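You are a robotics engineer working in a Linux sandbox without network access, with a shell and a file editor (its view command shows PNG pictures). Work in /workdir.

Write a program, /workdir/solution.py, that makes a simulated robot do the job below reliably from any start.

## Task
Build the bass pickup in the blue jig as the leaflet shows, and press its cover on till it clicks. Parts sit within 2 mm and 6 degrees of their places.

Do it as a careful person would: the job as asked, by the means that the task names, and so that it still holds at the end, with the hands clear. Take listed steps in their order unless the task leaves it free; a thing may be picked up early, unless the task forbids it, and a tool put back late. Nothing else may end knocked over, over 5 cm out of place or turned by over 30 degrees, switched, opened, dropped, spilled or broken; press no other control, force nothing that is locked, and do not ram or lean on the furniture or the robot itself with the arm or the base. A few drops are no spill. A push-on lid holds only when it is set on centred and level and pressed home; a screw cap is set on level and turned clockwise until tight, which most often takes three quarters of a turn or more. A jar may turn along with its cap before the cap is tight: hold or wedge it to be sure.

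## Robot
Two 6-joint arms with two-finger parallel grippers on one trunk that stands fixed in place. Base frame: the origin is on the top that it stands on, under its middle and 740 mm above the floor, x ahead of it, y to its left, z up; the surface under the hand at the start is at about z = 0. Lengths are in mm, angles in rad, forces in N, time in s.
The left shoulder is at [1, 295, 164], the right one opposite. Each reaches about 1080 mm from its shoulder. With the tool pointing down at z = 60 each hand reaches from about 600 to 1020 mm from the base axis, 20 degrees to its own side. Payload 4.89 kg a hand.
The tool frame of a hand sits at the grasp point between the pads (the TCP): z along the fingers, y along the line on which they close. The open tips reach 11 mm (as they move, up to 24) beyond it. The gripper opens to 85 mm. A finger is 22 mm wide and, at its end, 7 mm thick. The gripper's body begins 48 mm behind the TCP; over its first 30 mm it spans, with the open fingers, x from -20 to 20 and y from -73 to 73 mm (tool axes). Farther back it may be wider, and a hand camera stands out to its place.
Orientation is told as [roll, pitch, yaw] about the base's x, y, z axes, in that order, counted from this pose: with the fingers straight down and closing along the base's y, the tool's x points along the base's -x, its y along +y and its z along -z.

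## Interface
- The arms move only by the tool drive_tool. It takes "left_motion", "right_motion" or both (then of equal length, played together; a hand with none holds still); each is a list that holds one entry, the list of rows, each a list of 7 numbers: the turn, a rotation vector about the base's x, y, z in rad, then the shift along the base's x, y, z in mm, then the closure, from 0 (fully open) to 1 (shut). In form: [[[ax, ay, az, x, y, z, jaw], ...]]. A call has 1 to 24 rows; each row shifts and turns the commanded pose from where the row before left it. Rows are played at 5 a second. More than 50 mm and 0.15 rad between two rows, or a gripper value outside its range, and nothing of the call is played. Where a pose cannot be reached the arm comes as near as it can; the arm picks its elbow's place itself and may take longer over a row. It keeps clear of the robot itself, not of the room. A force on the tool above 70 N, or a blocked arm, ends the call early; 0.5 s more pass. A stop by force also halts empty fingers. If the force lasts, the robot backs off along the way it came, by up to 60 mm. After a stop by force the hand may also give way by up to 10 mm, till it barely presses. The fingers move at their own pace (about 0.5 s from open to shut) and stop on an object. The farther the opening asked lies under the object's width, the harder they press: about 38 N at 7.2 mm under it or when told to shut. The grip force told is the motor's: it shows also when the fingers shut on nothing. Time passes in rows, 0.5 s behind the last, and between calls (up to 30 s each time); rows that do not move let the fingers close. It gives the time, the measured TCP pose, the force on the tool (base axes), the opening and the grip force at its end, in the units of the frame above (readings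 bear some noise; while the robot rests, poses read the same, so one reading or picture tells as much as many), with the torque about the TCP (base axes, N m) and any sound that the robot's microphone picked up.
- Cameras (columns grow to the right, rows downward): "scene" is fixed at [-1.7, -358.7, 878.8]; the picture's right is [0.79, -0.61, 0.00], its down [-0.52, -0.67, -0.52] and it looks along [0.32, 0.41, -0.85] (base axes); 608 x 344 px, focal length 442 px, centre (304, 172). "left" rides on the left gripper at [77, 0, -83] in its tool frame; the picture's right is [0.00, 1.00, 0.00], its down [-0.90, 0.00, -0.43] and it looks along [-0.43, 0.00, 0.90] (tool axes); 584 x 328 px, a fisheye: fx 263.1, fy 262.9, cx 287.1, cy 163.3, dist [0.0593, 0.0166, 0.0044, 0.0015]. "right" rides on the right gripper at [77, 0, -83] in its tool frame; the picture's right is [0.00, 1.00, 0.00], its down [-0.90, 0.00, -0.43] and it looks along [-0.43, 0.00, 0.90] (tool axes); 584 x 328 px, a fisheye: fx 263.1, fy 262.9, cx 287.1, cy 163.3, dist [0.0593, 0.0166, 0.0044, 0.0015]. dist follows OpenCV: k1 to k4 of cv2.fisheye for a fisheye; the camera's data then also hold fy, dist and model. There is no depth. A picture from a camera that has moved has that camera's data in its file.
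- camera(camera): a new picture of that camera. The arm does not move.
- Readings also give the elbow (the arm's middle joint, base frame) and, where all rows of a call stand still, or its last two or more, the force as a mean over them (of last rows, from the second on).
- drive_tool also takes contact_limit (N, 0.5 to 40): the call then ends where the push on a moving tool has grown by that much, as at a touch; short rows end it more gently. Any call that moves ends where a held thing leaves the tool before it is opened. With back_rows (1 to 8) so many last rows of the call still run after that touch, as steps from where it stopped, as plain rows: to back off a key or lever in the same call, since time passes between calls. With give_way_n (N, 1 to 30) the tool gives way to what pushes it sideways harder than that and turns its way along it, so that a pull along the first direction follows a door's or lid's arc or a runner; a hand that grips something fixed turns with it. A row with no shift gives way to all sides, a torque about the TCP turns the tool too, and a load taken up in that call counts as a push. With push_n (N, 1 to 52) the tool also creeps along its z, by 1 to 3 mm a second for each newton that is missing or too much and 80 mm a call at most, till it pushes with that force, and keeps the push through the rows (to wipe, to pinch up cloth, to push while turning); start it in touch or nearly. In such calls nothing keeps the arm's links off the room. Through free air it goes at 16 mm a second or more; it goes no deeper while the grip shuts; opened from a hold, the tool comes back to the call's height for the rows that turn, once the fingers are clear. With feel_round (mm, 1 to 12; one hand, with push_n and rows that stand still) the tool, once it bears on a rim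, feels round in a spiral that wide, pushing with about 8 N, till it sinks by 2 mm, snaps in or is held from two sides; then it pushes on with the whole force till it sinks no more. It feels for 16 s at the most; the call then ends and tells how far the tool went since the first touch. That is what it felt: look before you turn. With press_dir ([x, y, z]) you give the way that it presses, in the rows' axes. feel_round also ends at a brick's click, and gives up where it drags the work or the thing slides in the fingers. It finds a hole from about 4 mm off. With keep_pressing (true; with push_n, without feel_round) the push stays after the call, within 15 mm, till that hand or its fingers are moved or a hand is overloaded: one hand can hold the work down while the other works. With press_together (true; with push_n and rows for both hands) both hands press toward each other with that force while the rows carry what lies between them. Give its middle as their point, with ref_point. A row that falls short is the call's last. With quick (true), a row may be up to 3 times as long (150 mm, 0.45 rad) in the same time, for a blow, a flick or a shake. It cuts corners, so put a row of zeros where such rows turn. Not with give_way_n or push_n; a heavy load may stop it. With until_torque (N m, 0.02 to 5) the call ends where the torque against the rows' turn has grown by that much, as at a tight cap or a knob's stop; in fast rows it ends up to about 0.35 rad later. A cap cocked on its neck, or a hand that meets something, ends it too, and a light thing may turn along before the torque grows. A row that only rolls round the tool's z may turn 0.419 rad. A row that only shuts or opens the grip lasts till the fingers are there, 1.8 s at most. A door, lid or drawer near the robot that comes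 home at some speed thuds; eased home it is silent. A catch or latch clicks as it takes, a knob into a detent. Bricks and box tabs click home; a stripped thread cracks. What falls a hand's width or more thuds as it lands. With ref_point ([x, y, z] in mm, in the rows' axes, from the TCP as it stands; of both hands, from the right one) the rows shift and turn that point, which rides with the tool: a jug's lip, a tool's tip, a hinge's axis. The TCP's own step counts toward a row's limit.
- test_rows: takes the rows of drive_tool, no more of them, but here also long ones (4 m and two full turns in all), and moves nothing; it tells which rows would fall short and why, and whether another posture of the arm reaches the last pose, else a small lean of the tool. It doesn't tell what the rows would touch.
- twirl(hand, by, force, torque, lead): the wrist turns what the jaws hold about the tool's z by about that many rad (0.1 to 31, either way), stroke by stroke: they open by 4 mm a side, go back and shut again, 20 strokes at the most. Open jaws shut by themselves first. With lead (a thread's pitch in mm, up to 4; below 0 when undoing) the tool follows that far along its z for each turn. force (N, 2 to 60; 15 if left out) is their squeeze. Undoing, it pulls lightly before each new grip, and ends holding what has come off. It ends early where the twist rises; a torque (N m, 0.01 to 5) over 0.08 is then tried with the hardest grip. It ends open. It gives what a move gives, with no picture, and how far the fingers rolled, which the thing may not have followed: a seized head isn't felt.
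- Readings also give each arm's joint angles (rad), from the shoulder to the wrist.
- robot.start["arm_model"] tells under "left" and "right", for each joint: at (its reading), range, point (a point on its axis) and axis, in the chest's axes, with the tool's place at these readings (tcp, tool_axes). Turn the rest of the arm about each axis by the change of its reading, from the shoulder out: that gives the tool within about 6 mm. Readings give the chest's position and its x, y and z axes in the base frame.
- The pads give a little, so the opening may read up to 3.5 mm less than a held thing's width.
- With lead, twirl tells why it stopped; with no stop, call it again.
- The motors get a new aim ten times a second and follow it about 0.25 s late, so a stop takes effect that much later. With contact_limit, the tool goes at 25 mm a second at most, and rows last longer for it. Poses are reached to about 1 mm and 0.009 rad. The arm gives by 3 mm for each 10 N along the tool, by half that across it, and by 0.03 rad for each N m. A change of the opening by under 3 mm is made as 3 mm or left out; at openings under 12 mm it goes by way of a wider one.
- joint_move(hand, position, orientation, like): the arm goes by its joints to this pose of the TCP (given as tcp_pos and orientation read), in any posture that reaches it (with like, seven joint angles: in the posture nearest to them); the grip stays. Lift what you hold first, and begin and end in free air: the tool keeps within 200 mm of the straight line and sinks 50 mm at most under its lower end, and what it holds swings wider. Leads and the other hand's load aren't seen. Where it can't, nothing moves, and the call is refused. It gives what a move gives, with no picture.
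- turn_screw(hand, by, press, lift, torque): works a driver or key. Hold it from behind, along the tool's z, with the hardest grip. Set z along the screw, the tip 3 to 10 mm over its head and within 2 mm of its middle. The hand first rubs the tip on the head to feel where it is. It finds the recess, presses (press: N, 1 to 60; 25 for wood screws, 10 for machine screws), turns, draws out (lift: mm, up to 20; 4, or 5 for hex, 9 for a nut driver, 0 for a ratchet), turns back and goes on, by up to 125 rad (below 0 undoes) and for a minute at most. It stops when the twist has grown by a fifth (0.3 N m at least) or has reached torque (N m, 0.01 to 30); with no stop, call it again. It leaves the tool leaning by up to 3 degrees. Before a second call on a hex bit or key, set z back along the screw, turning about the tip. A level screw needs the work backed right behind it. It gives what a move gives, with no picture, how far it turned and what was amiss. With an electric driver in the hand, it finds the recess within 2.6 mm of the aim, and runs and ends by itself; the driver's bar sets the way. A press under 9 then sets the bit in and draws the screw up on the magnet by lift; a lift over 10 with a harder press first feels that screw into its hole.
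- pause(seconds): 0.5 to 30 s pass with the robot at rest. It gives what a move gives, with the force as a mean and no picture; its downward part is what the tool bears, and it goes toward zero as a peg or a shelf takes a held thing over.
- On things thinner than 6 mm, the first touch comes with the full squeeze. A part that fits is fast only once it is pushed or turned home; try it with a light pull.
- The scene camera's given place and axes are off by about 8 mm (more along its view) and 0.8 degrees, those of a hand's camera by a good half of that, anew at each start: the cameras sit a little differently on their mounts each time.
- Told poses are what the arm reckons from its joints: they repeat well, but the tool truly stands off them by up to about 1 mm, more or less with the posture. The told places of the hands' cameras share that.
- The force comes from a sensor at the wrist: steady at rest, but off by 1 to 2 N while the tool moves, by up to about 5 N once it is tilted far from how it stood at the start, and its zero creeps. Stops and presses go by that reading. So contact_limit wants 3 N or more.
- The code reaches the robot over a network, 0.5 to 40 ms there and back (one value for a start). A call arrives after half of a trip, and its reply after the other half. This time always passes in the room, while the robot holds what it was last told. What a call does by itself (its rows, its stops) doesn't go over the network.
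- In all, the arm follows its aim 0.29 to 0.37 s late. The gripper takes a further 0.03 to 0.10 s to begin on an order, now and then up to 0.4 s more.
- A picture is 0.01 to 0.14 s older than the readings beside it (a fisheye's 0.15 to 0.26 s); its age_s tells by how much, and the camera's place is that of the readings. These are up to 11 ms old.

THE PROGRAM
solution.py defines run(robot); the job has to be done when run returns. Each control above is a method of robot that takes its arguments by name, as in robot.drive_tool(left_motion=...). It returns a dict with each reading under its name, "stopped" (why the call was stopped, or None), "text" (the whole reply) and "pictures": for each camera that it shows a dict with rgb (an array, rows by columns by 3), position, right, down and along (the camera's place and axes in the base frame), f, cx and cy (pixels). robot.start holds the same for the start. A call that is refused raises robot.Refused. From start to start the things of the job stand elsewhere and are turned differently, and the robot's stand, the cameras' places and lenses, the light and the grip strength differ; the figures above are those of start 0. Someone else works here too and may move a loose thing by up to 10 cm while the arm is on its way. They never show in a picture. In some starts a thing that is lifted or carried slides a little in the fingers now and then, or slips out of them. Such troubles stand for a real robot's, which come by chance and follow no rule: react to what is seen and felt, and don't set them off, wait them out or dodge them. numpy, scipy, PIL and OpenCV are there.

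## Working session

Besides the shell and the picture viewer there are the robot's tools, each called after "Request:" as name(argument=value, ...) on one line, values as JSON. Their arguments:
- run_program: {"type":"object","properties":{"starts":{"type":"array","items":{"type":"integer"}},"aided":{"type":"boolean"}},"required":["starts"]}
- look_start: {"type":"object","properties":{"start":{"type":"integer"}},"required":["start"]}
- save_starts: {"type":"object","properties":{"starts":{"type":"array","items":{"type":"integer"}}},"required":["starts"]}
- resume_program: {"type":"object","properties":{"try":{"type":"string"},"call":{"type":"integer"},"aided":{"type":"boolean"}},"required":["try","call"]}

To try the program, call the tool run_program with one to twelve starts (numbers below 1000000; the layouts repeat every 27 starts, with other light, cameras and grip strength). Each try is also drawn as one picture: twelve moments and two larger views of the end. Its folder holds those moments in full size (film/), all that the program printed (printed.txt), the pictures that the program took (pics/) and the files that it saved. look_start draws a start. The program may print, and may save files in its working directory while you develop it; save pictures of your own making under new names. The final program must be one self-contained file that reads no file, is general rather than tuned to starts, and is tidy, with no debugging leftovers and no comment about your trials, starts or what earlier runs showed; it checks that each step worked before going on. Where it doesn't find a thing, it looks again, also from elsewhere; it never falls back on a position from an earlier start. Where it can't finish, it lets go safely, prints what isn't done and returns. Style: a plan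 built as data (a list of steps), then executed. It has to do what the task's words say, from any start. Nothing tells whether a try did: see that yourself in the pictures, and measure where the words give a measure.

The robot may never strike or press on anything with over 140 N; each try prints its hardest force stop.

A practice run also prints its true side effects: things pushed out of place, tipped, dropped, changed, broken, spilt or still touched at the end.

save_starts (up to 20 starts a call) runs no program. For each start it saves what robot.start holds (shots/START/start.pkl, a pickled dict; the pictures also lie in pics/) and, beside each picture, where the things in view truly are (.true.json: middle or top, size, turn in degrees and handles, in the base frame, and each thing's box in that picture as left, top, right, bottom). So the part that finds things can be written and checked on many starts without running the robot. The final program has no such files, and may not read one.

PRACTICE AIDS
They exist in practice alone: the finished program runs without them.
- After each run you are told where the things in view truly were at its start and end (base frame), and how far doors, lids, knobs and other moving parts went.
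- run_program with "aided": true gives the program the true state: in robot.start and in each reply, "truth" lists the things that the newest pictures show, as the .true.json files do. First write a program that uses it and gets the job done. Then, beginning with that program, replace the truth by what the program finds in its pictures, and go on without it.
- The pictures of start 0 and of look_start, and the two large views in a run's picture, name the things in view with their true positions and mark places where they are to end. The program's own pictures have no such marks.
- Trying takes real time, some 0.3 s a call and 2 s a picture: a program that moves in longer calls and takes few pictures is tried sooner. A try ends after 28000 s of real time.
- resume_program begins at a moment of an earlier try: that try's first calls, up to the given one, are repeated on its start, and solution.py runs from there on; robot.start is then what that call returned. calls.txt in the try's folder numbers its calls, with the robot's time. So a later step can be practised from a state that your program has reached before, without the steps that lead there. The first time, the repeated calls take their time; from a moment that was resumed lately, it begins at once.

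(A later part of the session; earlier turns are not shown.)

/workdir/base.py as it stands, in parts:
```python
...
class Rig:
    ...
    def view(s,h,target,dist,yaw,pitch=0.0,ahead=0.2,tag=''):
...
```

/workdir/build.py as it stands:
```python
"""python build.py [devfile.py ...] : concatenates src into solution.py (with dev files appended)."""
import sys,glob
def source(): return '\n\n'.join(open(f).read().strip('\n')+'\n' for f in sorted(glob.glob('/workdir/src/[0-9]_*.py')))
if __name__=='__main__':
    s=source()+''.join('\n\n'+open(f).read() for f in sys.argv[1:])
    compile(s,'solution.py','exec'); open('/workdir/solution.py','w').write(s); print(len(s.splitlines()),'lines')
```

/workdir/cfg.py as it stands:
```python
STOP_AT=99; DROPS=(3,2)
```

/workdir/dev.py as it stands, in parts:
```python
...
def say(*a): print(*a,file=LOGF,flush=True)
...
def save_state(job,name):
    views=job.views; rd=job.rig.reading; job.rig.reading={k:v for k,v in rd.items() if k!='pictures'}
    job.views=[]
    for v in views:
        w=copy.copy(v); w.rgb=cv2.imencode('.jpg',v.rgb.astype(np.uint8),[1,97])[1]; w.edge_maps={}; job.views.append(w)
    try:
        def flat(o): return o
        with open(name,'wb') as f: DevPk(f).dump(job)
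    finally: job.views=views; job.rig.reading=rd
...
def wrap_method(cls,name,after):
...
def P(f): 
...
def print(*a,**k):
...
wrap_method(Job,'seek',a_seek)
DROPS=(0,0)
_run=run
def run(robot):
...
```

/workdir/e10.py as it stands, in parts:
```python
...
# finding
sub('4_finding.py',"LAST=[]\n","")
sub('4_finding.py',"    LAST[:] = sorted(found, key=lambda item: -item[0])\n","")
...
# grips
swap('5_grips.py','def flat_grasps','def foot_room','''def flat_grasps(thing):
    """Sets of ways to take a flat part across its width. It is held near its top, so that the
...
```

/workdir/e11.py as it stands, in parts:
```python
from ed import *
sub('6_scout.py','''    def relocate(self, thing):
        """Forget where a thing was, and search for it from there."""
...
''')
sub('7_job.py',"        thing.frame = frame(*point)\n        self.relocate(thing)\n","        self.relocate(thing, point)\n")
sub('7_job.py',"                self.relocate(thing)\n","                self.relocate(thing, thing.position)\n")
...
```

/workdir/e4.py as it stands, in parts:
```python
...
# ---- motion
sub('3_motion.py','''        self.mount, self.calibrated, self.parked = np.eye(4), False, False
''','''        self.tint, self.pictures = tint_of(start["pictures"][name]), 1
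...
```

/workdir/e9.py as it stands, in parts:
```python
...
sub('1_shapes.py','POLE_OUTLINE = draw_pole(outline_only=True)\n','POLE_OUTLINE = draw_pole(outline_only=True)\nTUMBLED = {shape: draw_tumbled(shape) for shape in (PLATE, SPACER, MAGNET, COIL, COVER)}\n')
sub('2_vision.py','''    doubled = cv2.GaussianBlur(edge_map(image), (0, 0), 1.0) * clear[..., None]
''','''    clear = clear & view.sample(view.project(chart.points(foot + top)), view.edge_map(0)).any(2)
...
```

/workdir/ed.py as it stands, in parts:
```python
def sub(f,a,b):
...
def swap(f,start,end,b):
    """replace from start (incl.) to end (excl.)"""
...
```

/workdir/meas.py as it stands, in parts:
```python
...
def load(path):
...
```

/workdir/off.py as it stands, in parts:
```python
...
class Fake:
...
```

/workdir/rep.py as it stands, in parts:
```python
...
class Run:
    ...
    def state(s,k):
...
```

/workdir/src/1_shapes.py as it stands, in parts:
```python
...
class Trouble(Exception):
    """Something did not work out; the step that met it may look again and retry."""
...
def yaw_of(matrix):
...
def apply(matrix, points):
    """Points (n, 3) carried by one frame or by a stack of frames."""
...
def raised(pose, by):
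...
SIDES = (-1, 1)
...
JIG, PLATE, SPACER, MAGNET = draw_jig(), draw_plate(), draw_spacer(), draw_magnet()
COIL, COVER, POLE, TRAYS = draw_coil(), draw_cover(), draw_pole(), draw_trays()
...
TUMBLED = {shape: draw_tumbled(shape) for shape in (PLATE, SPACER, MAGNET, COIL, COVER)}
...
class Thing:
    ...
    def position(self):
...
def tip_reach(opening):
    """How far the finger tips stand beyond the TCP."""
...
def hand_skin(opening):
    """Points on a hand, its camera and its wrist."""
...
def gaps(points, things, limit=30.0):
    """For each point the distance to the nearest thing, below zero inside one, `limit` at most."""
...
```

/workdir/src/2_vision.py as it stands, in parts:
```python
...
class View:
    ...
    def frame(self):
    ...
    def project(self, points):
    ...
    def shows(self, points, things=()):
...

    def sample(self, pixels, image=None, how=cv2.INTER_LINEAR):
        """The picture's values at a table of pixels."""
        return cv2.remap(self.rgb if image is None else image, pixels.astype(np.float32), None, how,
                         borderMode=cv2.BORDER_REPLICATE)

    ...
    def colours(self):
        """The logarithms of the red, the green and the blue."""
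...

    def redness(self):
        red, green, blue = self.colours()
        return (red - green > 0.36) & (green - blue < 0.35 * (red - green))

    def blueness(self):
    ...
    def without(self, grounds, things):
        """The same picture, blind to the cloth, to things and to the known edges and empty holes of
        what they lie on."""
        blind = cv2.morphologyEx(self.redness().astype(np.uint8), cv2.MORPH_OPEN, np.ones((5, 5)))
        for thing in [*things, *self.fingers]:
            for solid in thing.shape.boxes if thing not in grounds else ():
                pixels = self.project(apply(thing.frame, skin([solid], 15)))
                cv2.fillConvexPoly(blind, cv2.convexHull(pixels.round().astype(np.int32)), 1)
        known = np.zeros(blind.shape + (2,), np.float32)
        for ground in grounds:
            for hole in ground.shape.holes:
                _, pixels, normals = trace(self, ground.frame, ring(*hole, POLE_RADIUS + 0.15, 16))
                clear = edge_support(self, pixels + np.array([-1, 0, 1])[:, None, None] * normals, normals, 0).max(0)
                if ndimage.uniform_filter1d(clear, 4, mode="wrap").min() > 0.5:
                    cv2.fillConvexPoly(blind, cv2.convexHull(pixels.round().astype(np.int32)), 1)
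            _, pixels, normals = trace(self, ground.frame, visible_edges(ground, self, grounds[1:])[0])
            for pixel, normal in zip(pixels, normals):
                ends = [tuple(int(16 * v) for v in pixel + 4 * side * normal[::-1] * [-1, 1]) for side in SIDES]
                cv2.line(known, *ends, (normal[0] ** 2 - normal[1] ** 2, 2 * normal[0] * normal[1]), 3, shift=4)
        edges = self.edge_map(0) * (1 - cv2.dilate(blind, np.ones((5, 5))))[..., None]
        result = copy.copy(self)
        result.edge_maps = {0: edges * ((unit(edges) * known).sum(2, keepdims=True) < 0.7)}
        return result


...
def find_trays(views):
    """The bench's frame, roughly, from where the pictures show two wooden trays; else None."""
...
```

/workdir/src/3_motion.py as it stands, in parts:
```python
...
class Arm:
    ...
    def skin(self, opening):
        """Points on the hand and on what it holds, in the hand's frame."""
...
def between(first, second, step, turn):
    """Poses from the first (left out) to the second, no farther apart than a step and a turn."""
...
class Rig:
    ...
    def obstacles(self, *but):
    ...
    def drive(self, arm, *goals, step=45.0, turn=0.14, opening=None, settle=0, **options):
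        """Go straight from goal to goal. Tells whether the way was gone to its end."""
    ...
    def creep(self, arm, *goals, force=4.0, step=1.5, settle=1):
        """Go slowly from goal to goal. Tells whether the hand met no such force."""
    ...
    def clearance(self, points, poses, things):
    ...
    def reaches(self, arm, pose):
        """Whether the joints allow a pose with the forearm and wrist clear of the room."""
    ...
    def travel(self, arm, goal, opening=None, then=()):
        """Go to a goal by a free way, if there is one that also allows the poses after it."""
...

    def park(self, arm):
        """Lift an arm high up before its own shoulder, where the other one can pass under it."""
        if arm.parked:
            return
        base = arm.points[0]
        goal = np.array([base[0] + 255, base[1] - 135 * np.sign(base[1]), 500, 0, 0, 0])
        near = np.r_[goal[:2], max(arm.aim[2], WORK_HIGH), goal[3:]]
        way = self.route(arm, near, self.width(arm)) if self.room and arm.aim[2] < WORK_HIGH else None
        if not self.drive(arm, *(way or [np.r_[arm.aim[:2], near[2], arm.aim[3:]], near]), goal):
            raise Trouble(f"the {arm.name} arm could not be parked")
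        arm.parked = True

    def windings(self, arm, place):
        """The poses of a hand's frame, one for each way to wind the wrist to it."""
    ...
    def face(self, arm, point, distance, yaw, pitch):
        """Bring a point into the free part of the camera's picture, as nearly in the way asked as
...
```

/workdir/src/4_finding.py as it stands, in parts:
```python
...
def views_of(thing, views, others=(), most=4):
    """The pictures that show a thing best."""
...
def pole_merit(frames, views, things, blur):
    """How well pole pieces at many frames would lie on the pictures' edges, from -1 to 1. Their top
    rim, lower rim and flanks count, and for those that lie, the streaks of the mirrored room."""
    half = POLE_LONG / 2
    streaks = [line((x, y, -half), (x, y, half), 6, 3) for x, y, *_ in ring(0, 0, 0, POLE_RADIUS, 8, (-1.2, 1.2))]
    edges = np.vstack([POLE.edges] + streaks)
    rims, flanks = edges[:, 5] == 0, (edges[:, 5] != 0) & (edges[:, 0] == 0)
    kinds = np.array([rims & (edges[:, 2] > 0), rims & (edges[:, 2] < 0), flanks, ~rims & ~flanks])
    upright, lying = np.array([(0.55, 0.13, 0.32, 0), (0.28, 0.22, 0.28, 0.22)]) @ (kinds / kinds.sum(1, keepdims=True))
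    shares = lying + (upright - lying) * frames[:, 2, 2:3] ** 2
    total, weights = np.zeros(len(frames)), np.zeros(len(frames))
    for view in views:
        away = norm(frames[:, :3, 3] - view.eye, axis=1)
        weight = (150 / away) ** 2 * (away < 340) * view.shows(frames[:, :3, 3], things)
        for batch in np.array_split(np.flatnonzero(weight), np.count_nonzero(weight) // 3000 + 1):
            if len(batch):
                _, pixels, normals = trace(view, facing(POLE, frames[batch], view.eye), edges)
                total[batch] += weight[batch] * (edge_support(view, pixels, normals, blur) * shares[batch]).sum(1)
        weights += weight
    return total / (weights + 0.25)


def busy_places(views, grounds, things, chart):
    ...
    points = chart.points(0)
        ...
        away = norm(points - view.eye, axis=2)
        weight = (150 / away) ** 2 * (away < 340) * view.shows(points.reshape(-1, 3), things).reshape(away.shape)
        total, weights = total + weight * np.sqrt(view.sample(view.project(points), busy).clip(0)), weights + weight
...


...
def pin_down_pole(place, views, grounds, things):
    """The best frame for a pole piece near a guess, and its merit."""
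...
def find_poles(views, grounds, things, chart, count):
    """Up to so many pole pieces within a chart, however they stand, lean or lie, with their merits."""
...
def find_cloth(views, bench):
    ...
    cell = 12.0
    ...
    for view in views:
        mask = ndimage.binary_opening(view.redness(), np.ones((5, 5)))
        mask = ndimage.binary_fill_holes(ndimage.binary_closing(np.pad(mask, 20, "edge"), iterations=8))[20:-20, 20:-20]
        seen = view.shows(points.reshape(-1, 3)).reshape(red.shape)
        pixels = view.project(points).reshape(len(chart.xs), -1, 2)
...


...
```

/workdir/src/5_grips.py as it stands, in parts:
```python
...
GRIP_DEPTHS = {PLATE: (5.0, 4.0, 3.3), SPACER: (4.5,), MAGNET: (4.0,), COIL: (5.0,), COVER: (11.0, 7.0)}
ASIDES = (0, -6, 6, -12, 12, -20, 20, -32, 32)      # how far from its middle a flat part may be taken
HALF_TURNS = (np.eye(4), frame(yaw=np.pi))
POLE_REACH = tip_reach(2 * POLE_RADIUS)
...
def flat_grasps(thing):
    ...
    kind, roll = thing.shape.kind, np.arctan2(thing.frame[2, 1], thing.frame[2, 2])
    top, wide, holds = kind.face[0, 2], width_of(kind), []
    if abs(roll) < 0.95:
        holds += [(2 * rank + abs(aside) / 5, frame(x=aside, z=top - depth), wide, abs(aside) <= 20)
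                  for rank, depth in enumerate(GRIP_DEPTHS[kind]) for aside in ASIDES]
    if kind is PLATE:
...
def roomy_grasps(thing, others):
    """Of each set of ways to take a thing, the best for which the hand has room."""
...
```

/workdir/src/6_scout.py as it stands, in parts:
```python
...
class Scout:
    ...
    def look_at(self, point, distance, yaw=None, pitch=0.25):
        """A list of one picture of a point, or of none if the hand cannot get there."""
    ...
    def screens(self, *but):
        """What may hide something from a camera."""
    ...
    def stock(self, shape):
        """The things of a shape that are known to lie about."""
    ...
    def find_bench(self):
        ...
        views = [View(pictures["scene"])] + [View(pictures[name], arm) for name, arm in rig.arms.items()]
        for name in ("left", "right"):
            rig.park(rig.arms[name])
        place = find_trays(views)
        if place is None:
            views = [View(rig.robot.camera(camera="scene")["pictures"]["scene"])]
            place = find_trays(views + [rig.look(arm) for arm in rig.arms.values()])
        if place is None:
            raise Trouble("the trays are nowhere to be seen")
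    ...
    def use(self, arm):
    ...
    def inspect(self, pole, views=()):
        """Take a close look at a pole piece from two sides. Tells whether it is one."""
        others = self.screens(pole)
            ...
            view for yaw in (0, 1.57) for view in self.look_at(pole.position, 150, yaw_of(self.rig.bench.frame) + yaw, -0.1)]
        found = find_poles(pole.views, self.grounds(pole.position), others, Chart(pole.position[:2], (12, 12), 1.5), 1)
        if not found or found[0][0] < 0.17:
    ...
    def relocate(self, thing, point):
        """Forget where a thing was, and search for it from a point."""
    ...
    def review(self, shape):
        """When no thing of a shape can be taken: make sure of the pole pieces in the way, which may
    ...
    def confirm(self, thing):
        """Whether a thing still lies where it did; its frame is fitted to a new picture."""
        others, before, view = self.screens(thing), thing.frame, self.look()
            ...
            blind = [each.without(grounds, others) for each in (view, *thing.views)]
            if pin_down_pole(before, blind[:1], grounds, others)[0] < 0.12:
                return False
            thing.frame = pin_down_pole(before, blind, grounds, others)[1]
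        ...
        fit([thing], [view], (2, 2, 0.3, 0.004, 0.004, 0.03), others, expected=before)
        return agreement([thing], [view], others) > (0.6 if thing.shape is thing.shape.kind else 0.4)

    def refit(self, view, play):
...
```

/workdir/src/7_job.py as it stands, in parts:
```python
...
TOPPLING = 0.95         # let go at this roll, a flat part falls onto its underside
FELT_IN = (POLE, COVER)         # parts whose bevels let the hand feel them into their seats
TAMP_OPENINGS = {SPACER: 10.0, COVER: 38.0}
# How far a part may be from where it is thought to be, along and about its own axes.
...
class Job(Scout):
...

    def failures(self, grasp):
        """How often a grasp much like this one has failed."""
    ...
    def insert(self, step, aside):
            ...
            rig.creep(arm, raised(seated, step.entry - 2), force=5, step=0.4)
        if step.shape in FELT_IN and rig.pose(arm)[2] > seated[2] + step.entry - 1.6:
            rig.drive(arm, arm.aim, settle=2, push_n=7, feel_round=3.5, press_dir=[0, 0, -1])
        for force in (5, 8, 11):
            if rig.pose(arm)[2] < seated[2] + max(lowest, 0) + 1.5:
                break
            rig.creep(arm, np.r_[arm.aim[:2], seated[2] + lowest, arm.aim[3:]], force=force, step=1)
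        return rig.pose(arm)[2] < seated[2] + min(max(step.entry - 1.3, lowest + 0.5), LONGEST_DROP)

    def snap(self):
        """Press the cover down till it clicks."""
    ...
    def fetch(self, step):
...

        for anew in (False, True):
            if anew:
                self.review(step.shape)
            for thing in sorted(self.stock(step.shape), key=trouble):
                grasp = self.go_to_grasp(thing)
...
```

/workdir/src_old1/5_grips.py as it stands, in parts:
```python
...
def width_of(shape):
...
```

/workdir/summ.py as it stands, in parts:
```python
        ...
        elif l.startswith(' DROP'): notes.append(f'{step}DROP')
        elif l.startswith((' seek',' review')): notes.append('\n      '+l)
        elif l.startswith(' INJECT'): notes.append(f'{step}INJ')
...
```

View /workdir/v/a.png

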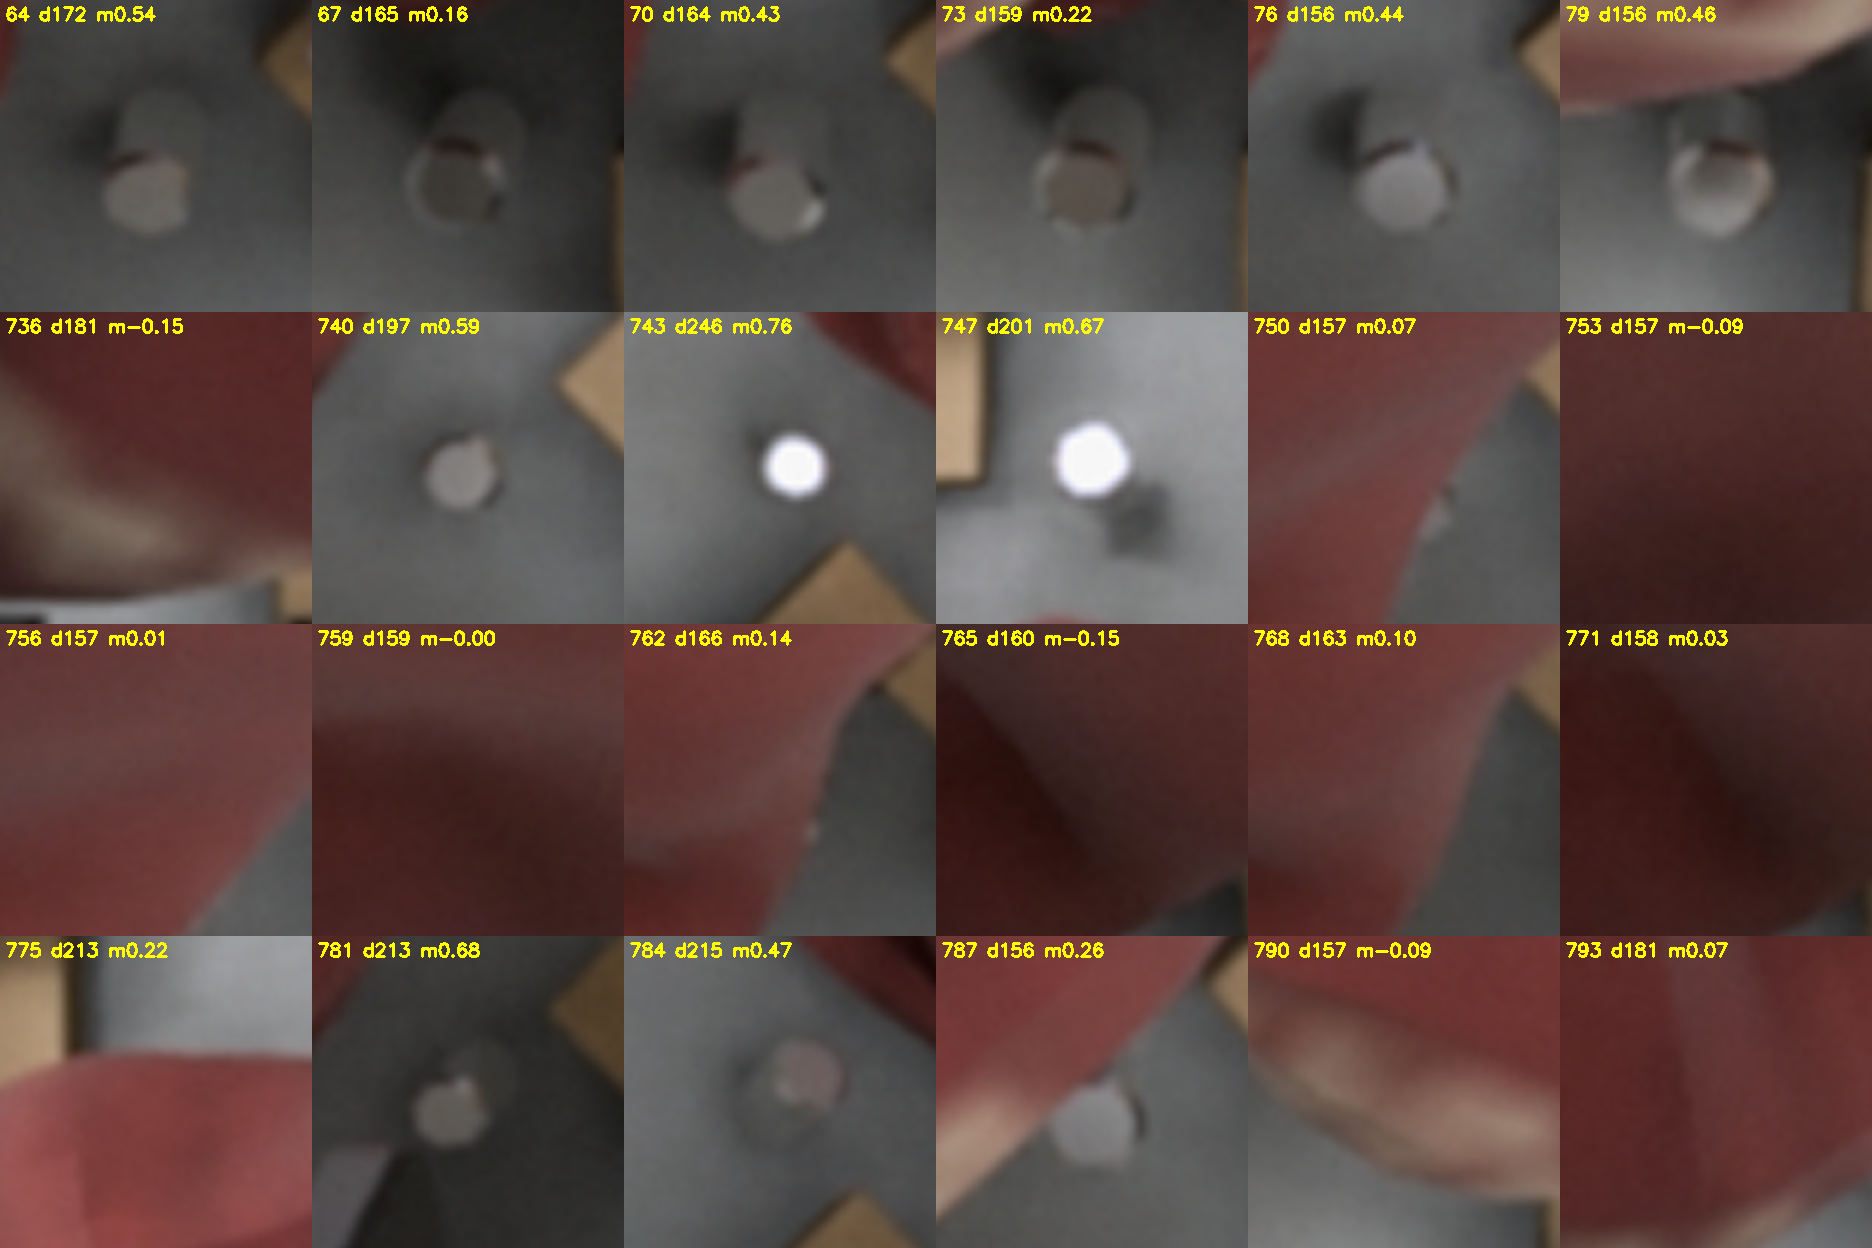

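```bash
cd /workdir && cat > e12.py <<'EOF'
from ed import *
# cloth-aware views
sub('2_vision.py','''    def sample(self, pixels''','''    def sees(self, points, things=()):
        """Which points it shows, and not behind the cloth."""
        column, row = np.clip(self.project(points).round(), 0, np.array(self.rgb.shape[1::-1]) - 1).astype(int).T
        return self.shows(points, things) & ~self.cloth[row, column]

    def sample(self, pixels''')
sub('2_vision.py','''    def redness(self):
        red, green, blue = self.colours()
        return (red - green > 0.36) & (green - blue < 0.35 * (red - green))
''','''    @functools.cached_property
    def cloth(self):
        """Where the picture shows the red cloth."""
        red, green, blue = self.colours()
        return ndimage.binary_opening((red - green > 0.36) & (green - blue < 0.35 * (red - green)), np.ones((5, 5)))
''')
sub('2_vision.py',"        blind = cv2.morphologyEx(self.redness().astype(np.uint8), cv2.MORPH_OPEN, np.ones((5, 5)))\n","        blind = self.cloth.astype(np.uint8)\n")
sub('4_finding.py','''        mask = ndimage.binary_opening(view.redness(), np.ones((5, 5)))
        mask = ndimage.binary_fill_holes(ndimage.binary_closing(np.pad(mask, 20, "edge"), iterations=8))[20:-20, 20:-20]
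''','''        mask = ndimage.binary_closing(np.pad(view.cloth, 20, "edge"), iterations=8)
        mask = ndimage.binary_fill_holes(mask)[20:-20, 20:-20]
''')
sub('4_finding.py',"(away < 340) * view.shows(frames[:, :3, 3], things)","(away < 340) * view.sees(frames[:, :3, 3], things)")
sub('4_finding.py',"(away < 340) * view.shows(points.reshape(-1, 3), things)","(away < 340) * view.sees(points.reshape(-1, 3), things)")
swap('6_scout.py','''        """Take a close look at a pole piece''','        found = find_poles(pole.views','''        """Take a close look at a pole piece from two sides from which it shows. Tells whether it is one."""
        others, close = self.screens(pole), []

        def telling(views):
            return [view for view in views if view.sees(pole.position[None], others)[0]]

        for yaw in yaw_of(self.rig.bench.frame) + np.array([0, 1.57, -1.57, 3.14]):
            if len(close) < 2:
                close += telling(self.look_at(pole.position, 150, yaw, -0.1))
        pole.views = views_of(pole, telling(views), others, 2) + close
''')
sub('6_scout.py',"            if pin_down_pole(before, blind[:1], grounds, others)[0] < 0.12:\n","            if view.sees(thing.position[None])[0] and pin_down_pole(before, blind[:1], grounds, others)[0] < 0.12:\n")
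sub('6_scout.py',"others) > (0.6 if thing.shape is thing.shape.kind else 0.4)\n","others) > 0.45\n")
sub('6_scout.py','"""Whether a thing still lies where it did; its frame is fitted to a new picture."""','"""Whether a thing still lies where it did, as far as a new picture tells; its frame is fitted to that."""')
# round the leaflet
sub('6_scout.py','''        for name in ("left", "right"):
            rig.park(rig.arms[name])
        place = find_trays(views)
''','''        place = find_trays(views)
        for name in ("left", "right"):
            rig.come_forward(rig.arms[name], place)
            rig.park(rig.arms[name])
''')
sub('3_motion.py','''    def park(self, arm):''','''    def come_forward(self, arm, bench):
        """Take a hand that may be behind the leaflet round its side, as the shelf leaves no way over it."""
        side = np.sign(arm.points[0, 1])
        x, y = (260, 170 * side) if bench is None else bench[:2, 3]
        if arm.aim[0] > x + 230:
            beside = side * max(side * arm.aim[1], side * y + 330)
            if not self.drive(arm, np.r_[arm.aim[0], beside, arm.aim[2:]], np.r_[x + 100, beside, arm.aim[2:]]):
                raise Trouble(f"the {arm.name} arm could not come round the leaflet")

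    def park(self, arm):''')
# wider asides
sub('5_grips.py',"ASIDES = (0, -6, 6, -12, 12, -20, 20, -32, 32)      # how far from its middle a flat part may be taken\n","")
sub('5_grips.py',"    top, wide, holds = kind.face[0, 2], width_of(kind), []\n","""    top, wide, holds = kind.face[0, 2], width_of(kind), []
    asides = {end * aside for aside in (0, 6, 12, 20, 30, 40, 50) for end in SIDES if aside < kind.high[0]}
""")
s=open('src/5_grips.py').read().replace("for aside in ASIDES]","for aside in asides]")
s+='''

def ways_out(thing, others, bearings):
    """Level shifts, the shortest first, by which a thing would slide to where a hand has room for it."""
    outline = apply(thing.frame, skin(thing.shape.boxes, 6))
    allowed = np.minimum(gaps(outline, others), 0) - 1.2
    ways = [np.array([np.cos(bearing), np.sin(bearing), 0]) for bearing in bearings]
    for length in range(10, 121, 10):
        ways = [way for way in ways if all((gaps(outline + (length + more) * way, others) > allowed).all() for more in (-5, 0, 5))]
        for way in ways:
            if roomy_grasps(Thing(thing.shape, frame(*(length - 5) * way) @ thing.frame), others):
                yield (length + 5) * way


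def touches(thing):
    """The frames of an upright hand whose shut finger tips would bear on a thing's top."""
    outline = apply(thing.frame, skin(thing.shape.boxes[:1] if thing.shape.kind is PLATE else thing.shape.boxes, 3))
    middle = (outline.min(0) + outline.max(0)) / 2
    for aside, turn in itertools.product((0, -4, 4, -7, 7), range(4)):
        hand = frame(*middle[:2], yaw=yaw_of(thing.frame)) @ frame(y=aside, yaw=(turn + 1) * np.pi / 2)
        under = (abs(apply(inv(hand), outline)[:, :2]) < (10, 6)).all(1)
        if under.any():
            yield hand @ frame(z=outline[under, 2].max() + tip_reach(0))
'''
open('src/5_grips.py','w').write(s)
sub('7_job.py','''    def failures(self, grasp):''','''    def drag_free(self, shape):
        """Slide a thing round which the fingers have no room to a freer place, pressing on its top."""
        rig, points = self.rig, hand_skin(0.0)
        bearings = [yaw_of(thing.frame) + k * np.pi / 4 for thing in (rig.bench, self.built["jig"]) for k in range(8)]
        for thing, arm in itertools.product(self.stock(shape), rig.arms.values()):
            others = rig.obstacles(thing)
            poses = [pose for hand in touches(thing) for pose in rig.windings(arm, hand) if rig.reaches(arm, pose)]
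            for way in itertools.islice(ways_out(thing, others, bearings), 12) if poses else ():
                for pose in poses:
                    goal = pose + np.r_[way, 0, 0, 0]
                    if rig.clearance(points, [pose, *between(pose, goal, 8, 1)], others) > 1.5:
                        self.use(arm)
                        if rig.travel(arm, raised(pose, 30), 0.0, then=[pose, goal]):
                            return self.drag(thing, way)

    def drag(self, thing, way):
        """Lower the finger tips onto a thing, draw it along a way and see where it ends."""
        rig, arm = self.rig, self.arm
        rig.creep(arm, raised(arm.aim, -22), step=5)
        if not rig.creep(arm, raised(arm.aim, -12), force=5, step=1):
            rig.drive(arm, raised(arm.aim, -1.8))
            rig.creep(arm, arm.aim + np.r_[way, 0, 0, 0], force=15, step=4)
        rig.drive(arm, raised(arm.aim, 8), raised(arm.aim, 40), step=8)
        self.relocate(thing, thing.position + way)

    def failures(self, grasp):''')
sub('7_job.py','''        for anew in (False, True):
            if anew:
                self.review(step.shape)
''','''        for remedy in (None, self.review, self.drag_free, self.drag_free):
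            if remedy:
                remedy(step.shape)
''')
# feel round later
sub('7_job.py',"FELT_IN = (POLE, COVER)         # parts whose bevels let the hand feel them into their seats\n","# Parts whose bevels let the hand feel them in, if they are held up this high over their seats.\nFELT_IN = {POLE: 8.0, COVER: 5.2}\n")
sub('7_job.py','''        if step.shape in FELT_IN and rig.pose(arm)[2] > seated[2] + step.entry - 1.6:
            rig.drive(arm, arm.aim, settle=2, push_n=7, feel_round=3.5, press_dir=[0, 0, -1])
        for force in (5, 8, 11):
            if rig.pose(arm)[2] < seated[2] + max(lowest, 0) + 1.5:
                break
''','''        for force in (5, 8, 11):
            height = rig.pose(arm)[2] - seated[2]
            if height < max(lowest, 0) + 1.5:
                break
            if force == 8 and height > FELT_IN.get(step.shape, np.inf):
                rig.drive(arm, arm.aim, settle=2, push_n=7, feel_round=3.5, press_dir=[0, 0, -1])
''')
s=open('dev.py').read()
s=s.replace("DROPS=(0,0)\n","wrap_method(Job,'drag',lambda job,r,thing,way: say(' drag from',P(thing.frame),'by',way))\nDROPS=(0,0)\n")
s=s.replace("w.edge_maps={};","w.edge_maps={}; w.__dict__.pop('cloth',0);")
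open('dev.py','w').write(s)
s=open('summ.py').read().replace("(' seek',' review')","(' seek',' review',' drag')"); open('summ.py','w').write(s)
EOF
python e12.py && grep -n "redness" src/* ; cat > t63.py <<'EOF'
from rep import *
def case(run,k,shape,place,tumbled):
    R=Run(run); job=R.state(k); st=pickle.load(open('shots/0/start.pkl','rb'))
    t=job.stock(shape)[0]; t.frame=frame(*place[:3],*np.radians(place[3:])); t.shape=TUMBLED[shape] if tumbled else shape
    class F2(Fake):
        def drive_tool(s,**k):
            r=Fake.drive_tool(s,**k); print('  ->',r[job.arm.name+'_tcp_pos'],r[job.arm.name+'_orientation']); return r
    fk=F2(st); fk.rd.update(job.rig.reading); job.rig.robot=fk
    for a in job.rig.arms.values(): a.calibrated=True
    print(run,'grasps',[round(g.cost,1) for g in roomy_grasps(t,job.rig.obstacles(t))])
    job.drag=lambda t,w: print('drag',w); t0=time.time(); job.drag_free(shape); print(time.time()-t0)
case('019_start113',17,COVER,[321.12,-32.4,8.96,18.45,0.07,174.53],True)
case('019_start114',1,SPACER,[246.15,223.4,-0.46,-0.09,-0.02,168.8],False)
EOF
python t63.py; grep -h -B3 -A3 "^ insert" runs/018_start{91,99,101}/log.txt | grep -A0 -E "insert" | tail -5; for s in 91 99 101; do awk '/^== 17/,/^END/' runs/018_start$s/log.txt | grep -E "co=|insert|fe=" | tail -8 | cut -c1-150; echo; done
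```

```text
019_start113 grasps []
  -> [321.41 -28.95  88.27] [-0.    0.   -1.67]
drag [44.79 -4.33  0.  ]
0.633101224899292
019_start114 grasps []
  -> [246.95 203.99  95.47] [-0.    0.   -0.38]
  -> [245.93 223.66  60.45] [-0.    0.   -1.76]
drag [17.97 17.38  0.  ]
0.4375629425048828
 insert True (0, 0) err [-0.1  -0.02  1.42] [ 0.15 -0.09  0.19] lowest 2.0
--
 insert True (0, 0) err [-0.18 -0.34 -0.06] [0.23 0.24 0.26] lowest 0.0
--
 insert True (0, 0) err [0.27 0.49 1.61] [ 0.08 -0.09  0.15] lowest 0.0
   #536 r n5 d [-0.29  0.01 -1.61] co=4.0 -> [248.3 142.2  73.1] [  -1   -1 2206] F [-0.7 -0.4 -0.2] w 56.4  
   #537 r n12 d [ 0.19 -0.02 -4.25] co=5 -> [248.4 142.4  70.6] [   0    7 2206] F [-1.3  0.1  1.1] w 56.4 STOP 
   #538 r n3 d [0. 0. 0.] pu=7 fe=3.5 pr=[0, 0, -1] -> [248.9 138.9  66.8] [ -10  -21 2206] F [-0.1  1.1  0.2] w 56.4 stopped in row 3 (right hand): i
   #539 r n5 d [ 0.    0.   -3.17] co=5 -> [249.1 139.1  66.5] [  -5  -19 2206] F [-0.5  0.6  1. ] w 56.4 STOP 
   #540 r n4 d [ 0.    0.   -2.87] co=8 -> [249.2 139.2  66.3] [  -4  -17 2206] F [-1.6 -0.4  7.3] w 56.4  
   #541 r n2 d [0. 0. 0.] co=11 -> [249.2 139.3  66.3] [  -4  -17 2206] F [-1.3 -0.3  7.5] w 56.4  
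 insert True (0, 0) err [-2.43  1.48  1.67] [-0.25 -0.97 -0.05] lowest 0.0
   #542 r n12 d [  0.   0. -16.] co=36.0 -> [248.9 140.3  57.5] [  -9  -23 2206] F [-3.3 -2.  24.5] w 56.4  ['heard: snap']

   #685 r n8 d [ -0.1    0.02 -26.67] co=6 -> [309.8 133.6  77.1] [   -3     2 -1569] F [0.3 0.2 0.3] w 56.4  
   #688 r n5 d [-0.2  -0.03 -1.51] co=4.0 -> [309.3 133.5  73.4] [    6     0 -1569] F [0.2 0.6 0.2] w 56.4  
   #689 r n13 d [ 0.04  0.03 -4.54] co=5 -> [309.6 133.6  68.8] [    6     0 -1569] F [0.3 0.4 0. ] w 56.4  
   #690 r n7 d [ 0.    0.   -5.81] co=5 -> [309.5 133.6  65.6] [    6     1 -1569] F [0.6 0.8 1.3] w 56.4 STOP 
   #691 r n4 d [ 0.    0.   -2.64] co=8 -> [309.6 133.7  65.5] [    6     1 -1569] F [-0.7 -0.6  8. ] w 56.4  
   #692 r n2 d [0. 0. 0.] co=11 -> [309.7 133.9  65.5] [    6     1 -1569] F [-0.3 -0.2  8.1] w 56.4  
 insert True (0, 0) err [-0.3   0.26  1.55] [0.34 0.06 0.08] lowest 0.0
   #693 r n12 d [  0.   0. -16.] co=36.0 -> [309.9 135.3  59.7] [    5     7 -1569] F [-4.1 -3.6 30.9] w 56.4  ['heard: snap']

   #580 r n8 d [ -0.04  -0.08 -26.76] co=6 -> [308.1  87.   79.8] [  1  -2 811] F [-0.9  0.2 -0.8] w 56.4 STOP 
   #583 r n5 d [-0.1  -0.19 -1.59] co=4.0 -> [308.2  87.2  70.1] [  1  -2 811] F [-0.8  0.2  0.1] w 56.4  
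   #584 r n13 d [-0.16 -0.22 -4.68] co=5 -> [308.4  87.2  64.7] [  0  -2 820] F [-0.7 -0.3 -0.1] w 56.4  
   #585 r n7 d [ 0.    0.   -5.71] co=5 -> [307.7  86.9  63.6] [  2  -4 820] F [-2.1 -0.6 -0.5] w 56.4 STOP 
   #586 r n6 d [ 0.    0.   -4.41] co=8 -> [307.5  87.   61.8] [  2  -2 820] F [-1.9 -0.9  5.5] w 56.4  
   #587 r n2 d [0. 0. 0.] co=11 -> [307.5  87.   61.8] [  2  -2 820] F [-1.9 -0.5  5.2] w 56.4  
 insert True (0, 0) err [0.27 0.49 1.61] [ 0.08 -0.09  0.15] lowest 0.0
   #588 r n12 d [  0.   0. -16.] co=36.0 -> [308.4  87.7  55.1] [  0 -12 821] F [-4.2 -4.9 30.6] w 56.4  ['heard: snap']
```

```bash
cd /workdir && echo "STOP_AT=2; DROPS=(0,0); DROP={1:3.7}; RESUME=('/workdir/runs/019_start114/state01.pkl',1,107)" > cfg.py && python build.py dev.py cfg.py && python t51.py 017_start101 | tail -2; sed -n 105,110p runs/019_start114/calls.txt | cut -c1-100
```

```text
2253 lines
    right [ 467.84 -119.67    7.97   -0.01    0.39   89.88] hand [-0.   -0.   30.55 -0.    0.   -0.  ] 56.6 63.1 3.4 True
cover 330 0.2
105 170.8 s drive_tool
106 172.2 s drive_tool
107 172.2 s camera
108 172.4 s test_rows
109 175.5 s drive_tool
110 175.6 s camera
```

Request:
resume_program(try="019_start114", call=107)

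```text
start 114: the program crashed; ended at 172 s after 0 calls; force stops 0; side effects: none; picture: runs/020_start114/film.png
truly, at the start (base frame, mm): blue pickup jig middle [251.0, 157.0, 17.0], turned 169.0 degrees; brass baseplate middle [410.0, 340.0, 25.0], turned -90.0 degrees; white spacer frame middle [297.0, 340.0, 18.0], turned -90.0 degrees; grey magnet bar middle [215.0, 340.0, 18.0], turned -90.0 degrees; copper-wound coil middle [303.0, -70.0, 15.0], turned -90.0 degrees; white spacer frame middle [341.0, 340.0, 18.0], turned -90.0 degrees; grey magnet bar middle [257.0, 340.0, 18.0], turned -90.0 degrees; copper-wound coil middle [355.0, -70.0, 15.0], turned -90.0 degrees; steel pole piece middle [348.0, -152.0, 18.0], turned -21.0 degrees; steel pole piece middle [183.0, -18.0, 18.0], turned 131.0 degrees; steel pole piece middle [170.0, -77.0, 10.0], turned -9.0 degrees; steel pole piece middle [170.0, -142.0, 10.0], turned 66.0 degrees; steel pole piece middle [293.0, -168.0, 10.0], turned 119.0 degrees; steel pole piece middle [352.0, 26.0, 10.0], turned -13.0 degrees; steel pole piece middle [183.0, -194.0, 10.0], turned -167.0 degrees; steel pole piece middle [219.0, -184.0, 10.0], turned 109.0 degrees
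truly, at the end (base frame, mm): blue pickup jig middle [251.0, 157.0, 17.0], turned 169.0 degrees; brass baseplate middle [250.0, 157.0, 38.0], turned -10.0 degrees; white spacer frame middle [182.0, 379.0, 18.0], turned -89.0 degrees; copper-wound coil middle [212.0, -60.0, 15.0], turned -74.0 degrees; white spacer frame middle [226.0, 380.0, 18.0], turned -89.0 degrees; grey magnet bar middle [142.0, 378.0, 18.0], turned -89.0 degrees; copper-wound coil middle [262.0, -47.0, 15.0], turned -75.0 degrees; steel pole piece middle [278.0, -125.0, 18.0], turned -3.0 degrees; steel pole piece middle [81.0, -40.0, 18.0], turned 147.0 degrees; steel pole piece middle [87.0, -97.0, 10.0], turned 3.0 degrees; steel pole piece middle [105.0, -157.0, 10.0], turned 55.0 degrees; steel pole piece middle [118.0, -201.0, 10.0], turned 171.0 degrees; steel pole piece middle [293.0, -168.0, 10.0], turned 119.0 degrees; steel pole piece middle [319.0, 67.0, 10.0], turned -91.0 degrees; steel pole piece middle [183.0, -194.0, 10.0], turned -167.0 degrees; steel pole piece middle [219.0, -184.0, 10.0], turned 109.0 degrees
Traceback (most recent call last):
  File "solution.py", line 2236, in run
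    rnd=np.random.default_rng(int(np.asarray(robot.start['pictures']['scene']['rgb'],int).sum()))
                                             ~~~~~~~~~~~~~~~~~~~~~~~^^^^^^^^^
KeyError: 'scene'
```

```bash
cd /workdir && sed -i "s/int(np.asarray(robot.start\['pictures'\]\['scene'\]\['rgb'\],int).sum())/int(abs(np.sum(robot.start['right_tcp_pos'])*10+np.sum(robot.start['left_tcp_pos'])*70))/" dev.py && python build.py dev.py cfg.py
```

```text
2253 lines
```

Request:
resume_program(try="019_start114", call=107)

```text
start 114: the program ran to its end; ended at 313 s after 268 calls; force stops 0; side effects: none; picture: runs/021_start114/film.png
truly, at the start (base frame, mm): blue pickup jig middle [251.0, 157.0, 17.0], turned 169.0 degrees; brass baseplate middle [410.0, 340.0, 25.0], turned -90.0 degrees; white spacer frame middle [297.0, 340.0, 18.0], turned -90.0 degrees; grey magnet bar middle [215.0, 340.0, 18.0], turned -90.0 degrees; copper-wound coil middle [303.0, -70.0, 15.0], turned -90.0 degrees; white spacer frame middle [341.0, 340.0, 18.0], turned -90.0 degrees; grey magnet bar middle [257.0, 340.0, 18.0], turned -90.0 degrees; copper-wound coil middle [355.0, -70.0, 15.0], turned -90.0 degrees; steel pole piece middle [348.0, -152.0, 18.0], turned -21.0 degrees; steel pole piece middle [183.0, -18.0, 18.0], turned 131.0 degrees; steel pole piece middle [170.0, -77.0, 10.0], turned -9.0 degrees; steel pole piece middle [170.0, -142.0, 10.0], turned 66.0 degrees; steel pole piece middle [293.0, -168.0, 10.0], turned 119.0 degrees; steel pole piece middle [352.0, 26.0, 10.0], turned -13.0 degrees; steel pole piece middle [183.0, -194.0, 10.0], turned -167.0 degrees; steel pole piece middle [219.0, -184.0, 10.0], turned 109.0 degrees
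truly, at the end (base frame, mm): blue pickup jig middle [251.0, 157.0, 17.0], turned 169.0 degrees; brass baseplate middle [250.0, 157.0, 38.0], turned -10.0 degrees; white spacer frame middle [182.0, 379.0, 18.0], turned -89.0 degrees; grey magnet bar middle [100.0, 377.0, 18.0], turned -89.0 degrees; copper-wound coil middle [212.0, -60.0, 15.0], turned -74.0 degrees; white spacer frame middle [248.0, 145.0, 34.0], turned -10.0 degrees; grey magnet bar middle [142.0, 378.0, 18.0], turned -89.0 degrees; copper-wound coil middle [262.0, -47.0, 15.0], turned -75.0 degrees; steel pole piece middle [278.0, -125.0, 18.0], turned -3.0 degrees; steel pole piece middle [81.0, -40.0, 18.0], turned 147.0 degrees; steel pole piece middle [87.0, -97.0, 10.0], turned 3.0 degrees; steel pole piece middle [105.0, -157.0, 10.0], turned 55.0 degrees; steel pole piece middle [118.0, -201.0, 10.0], turned 171.0 degrees; steel pole piece middle [293.0, -168.0, 10.0], turned 119.0 degrees; steel pole piece middle [319.0, 67.0, 10.0], turned -91.0 degrees; steel pole piece middle [183.0, -194.0, 10.0], turned -167.0 degrees
far spacer: the spacer slipped out of the fingers
```

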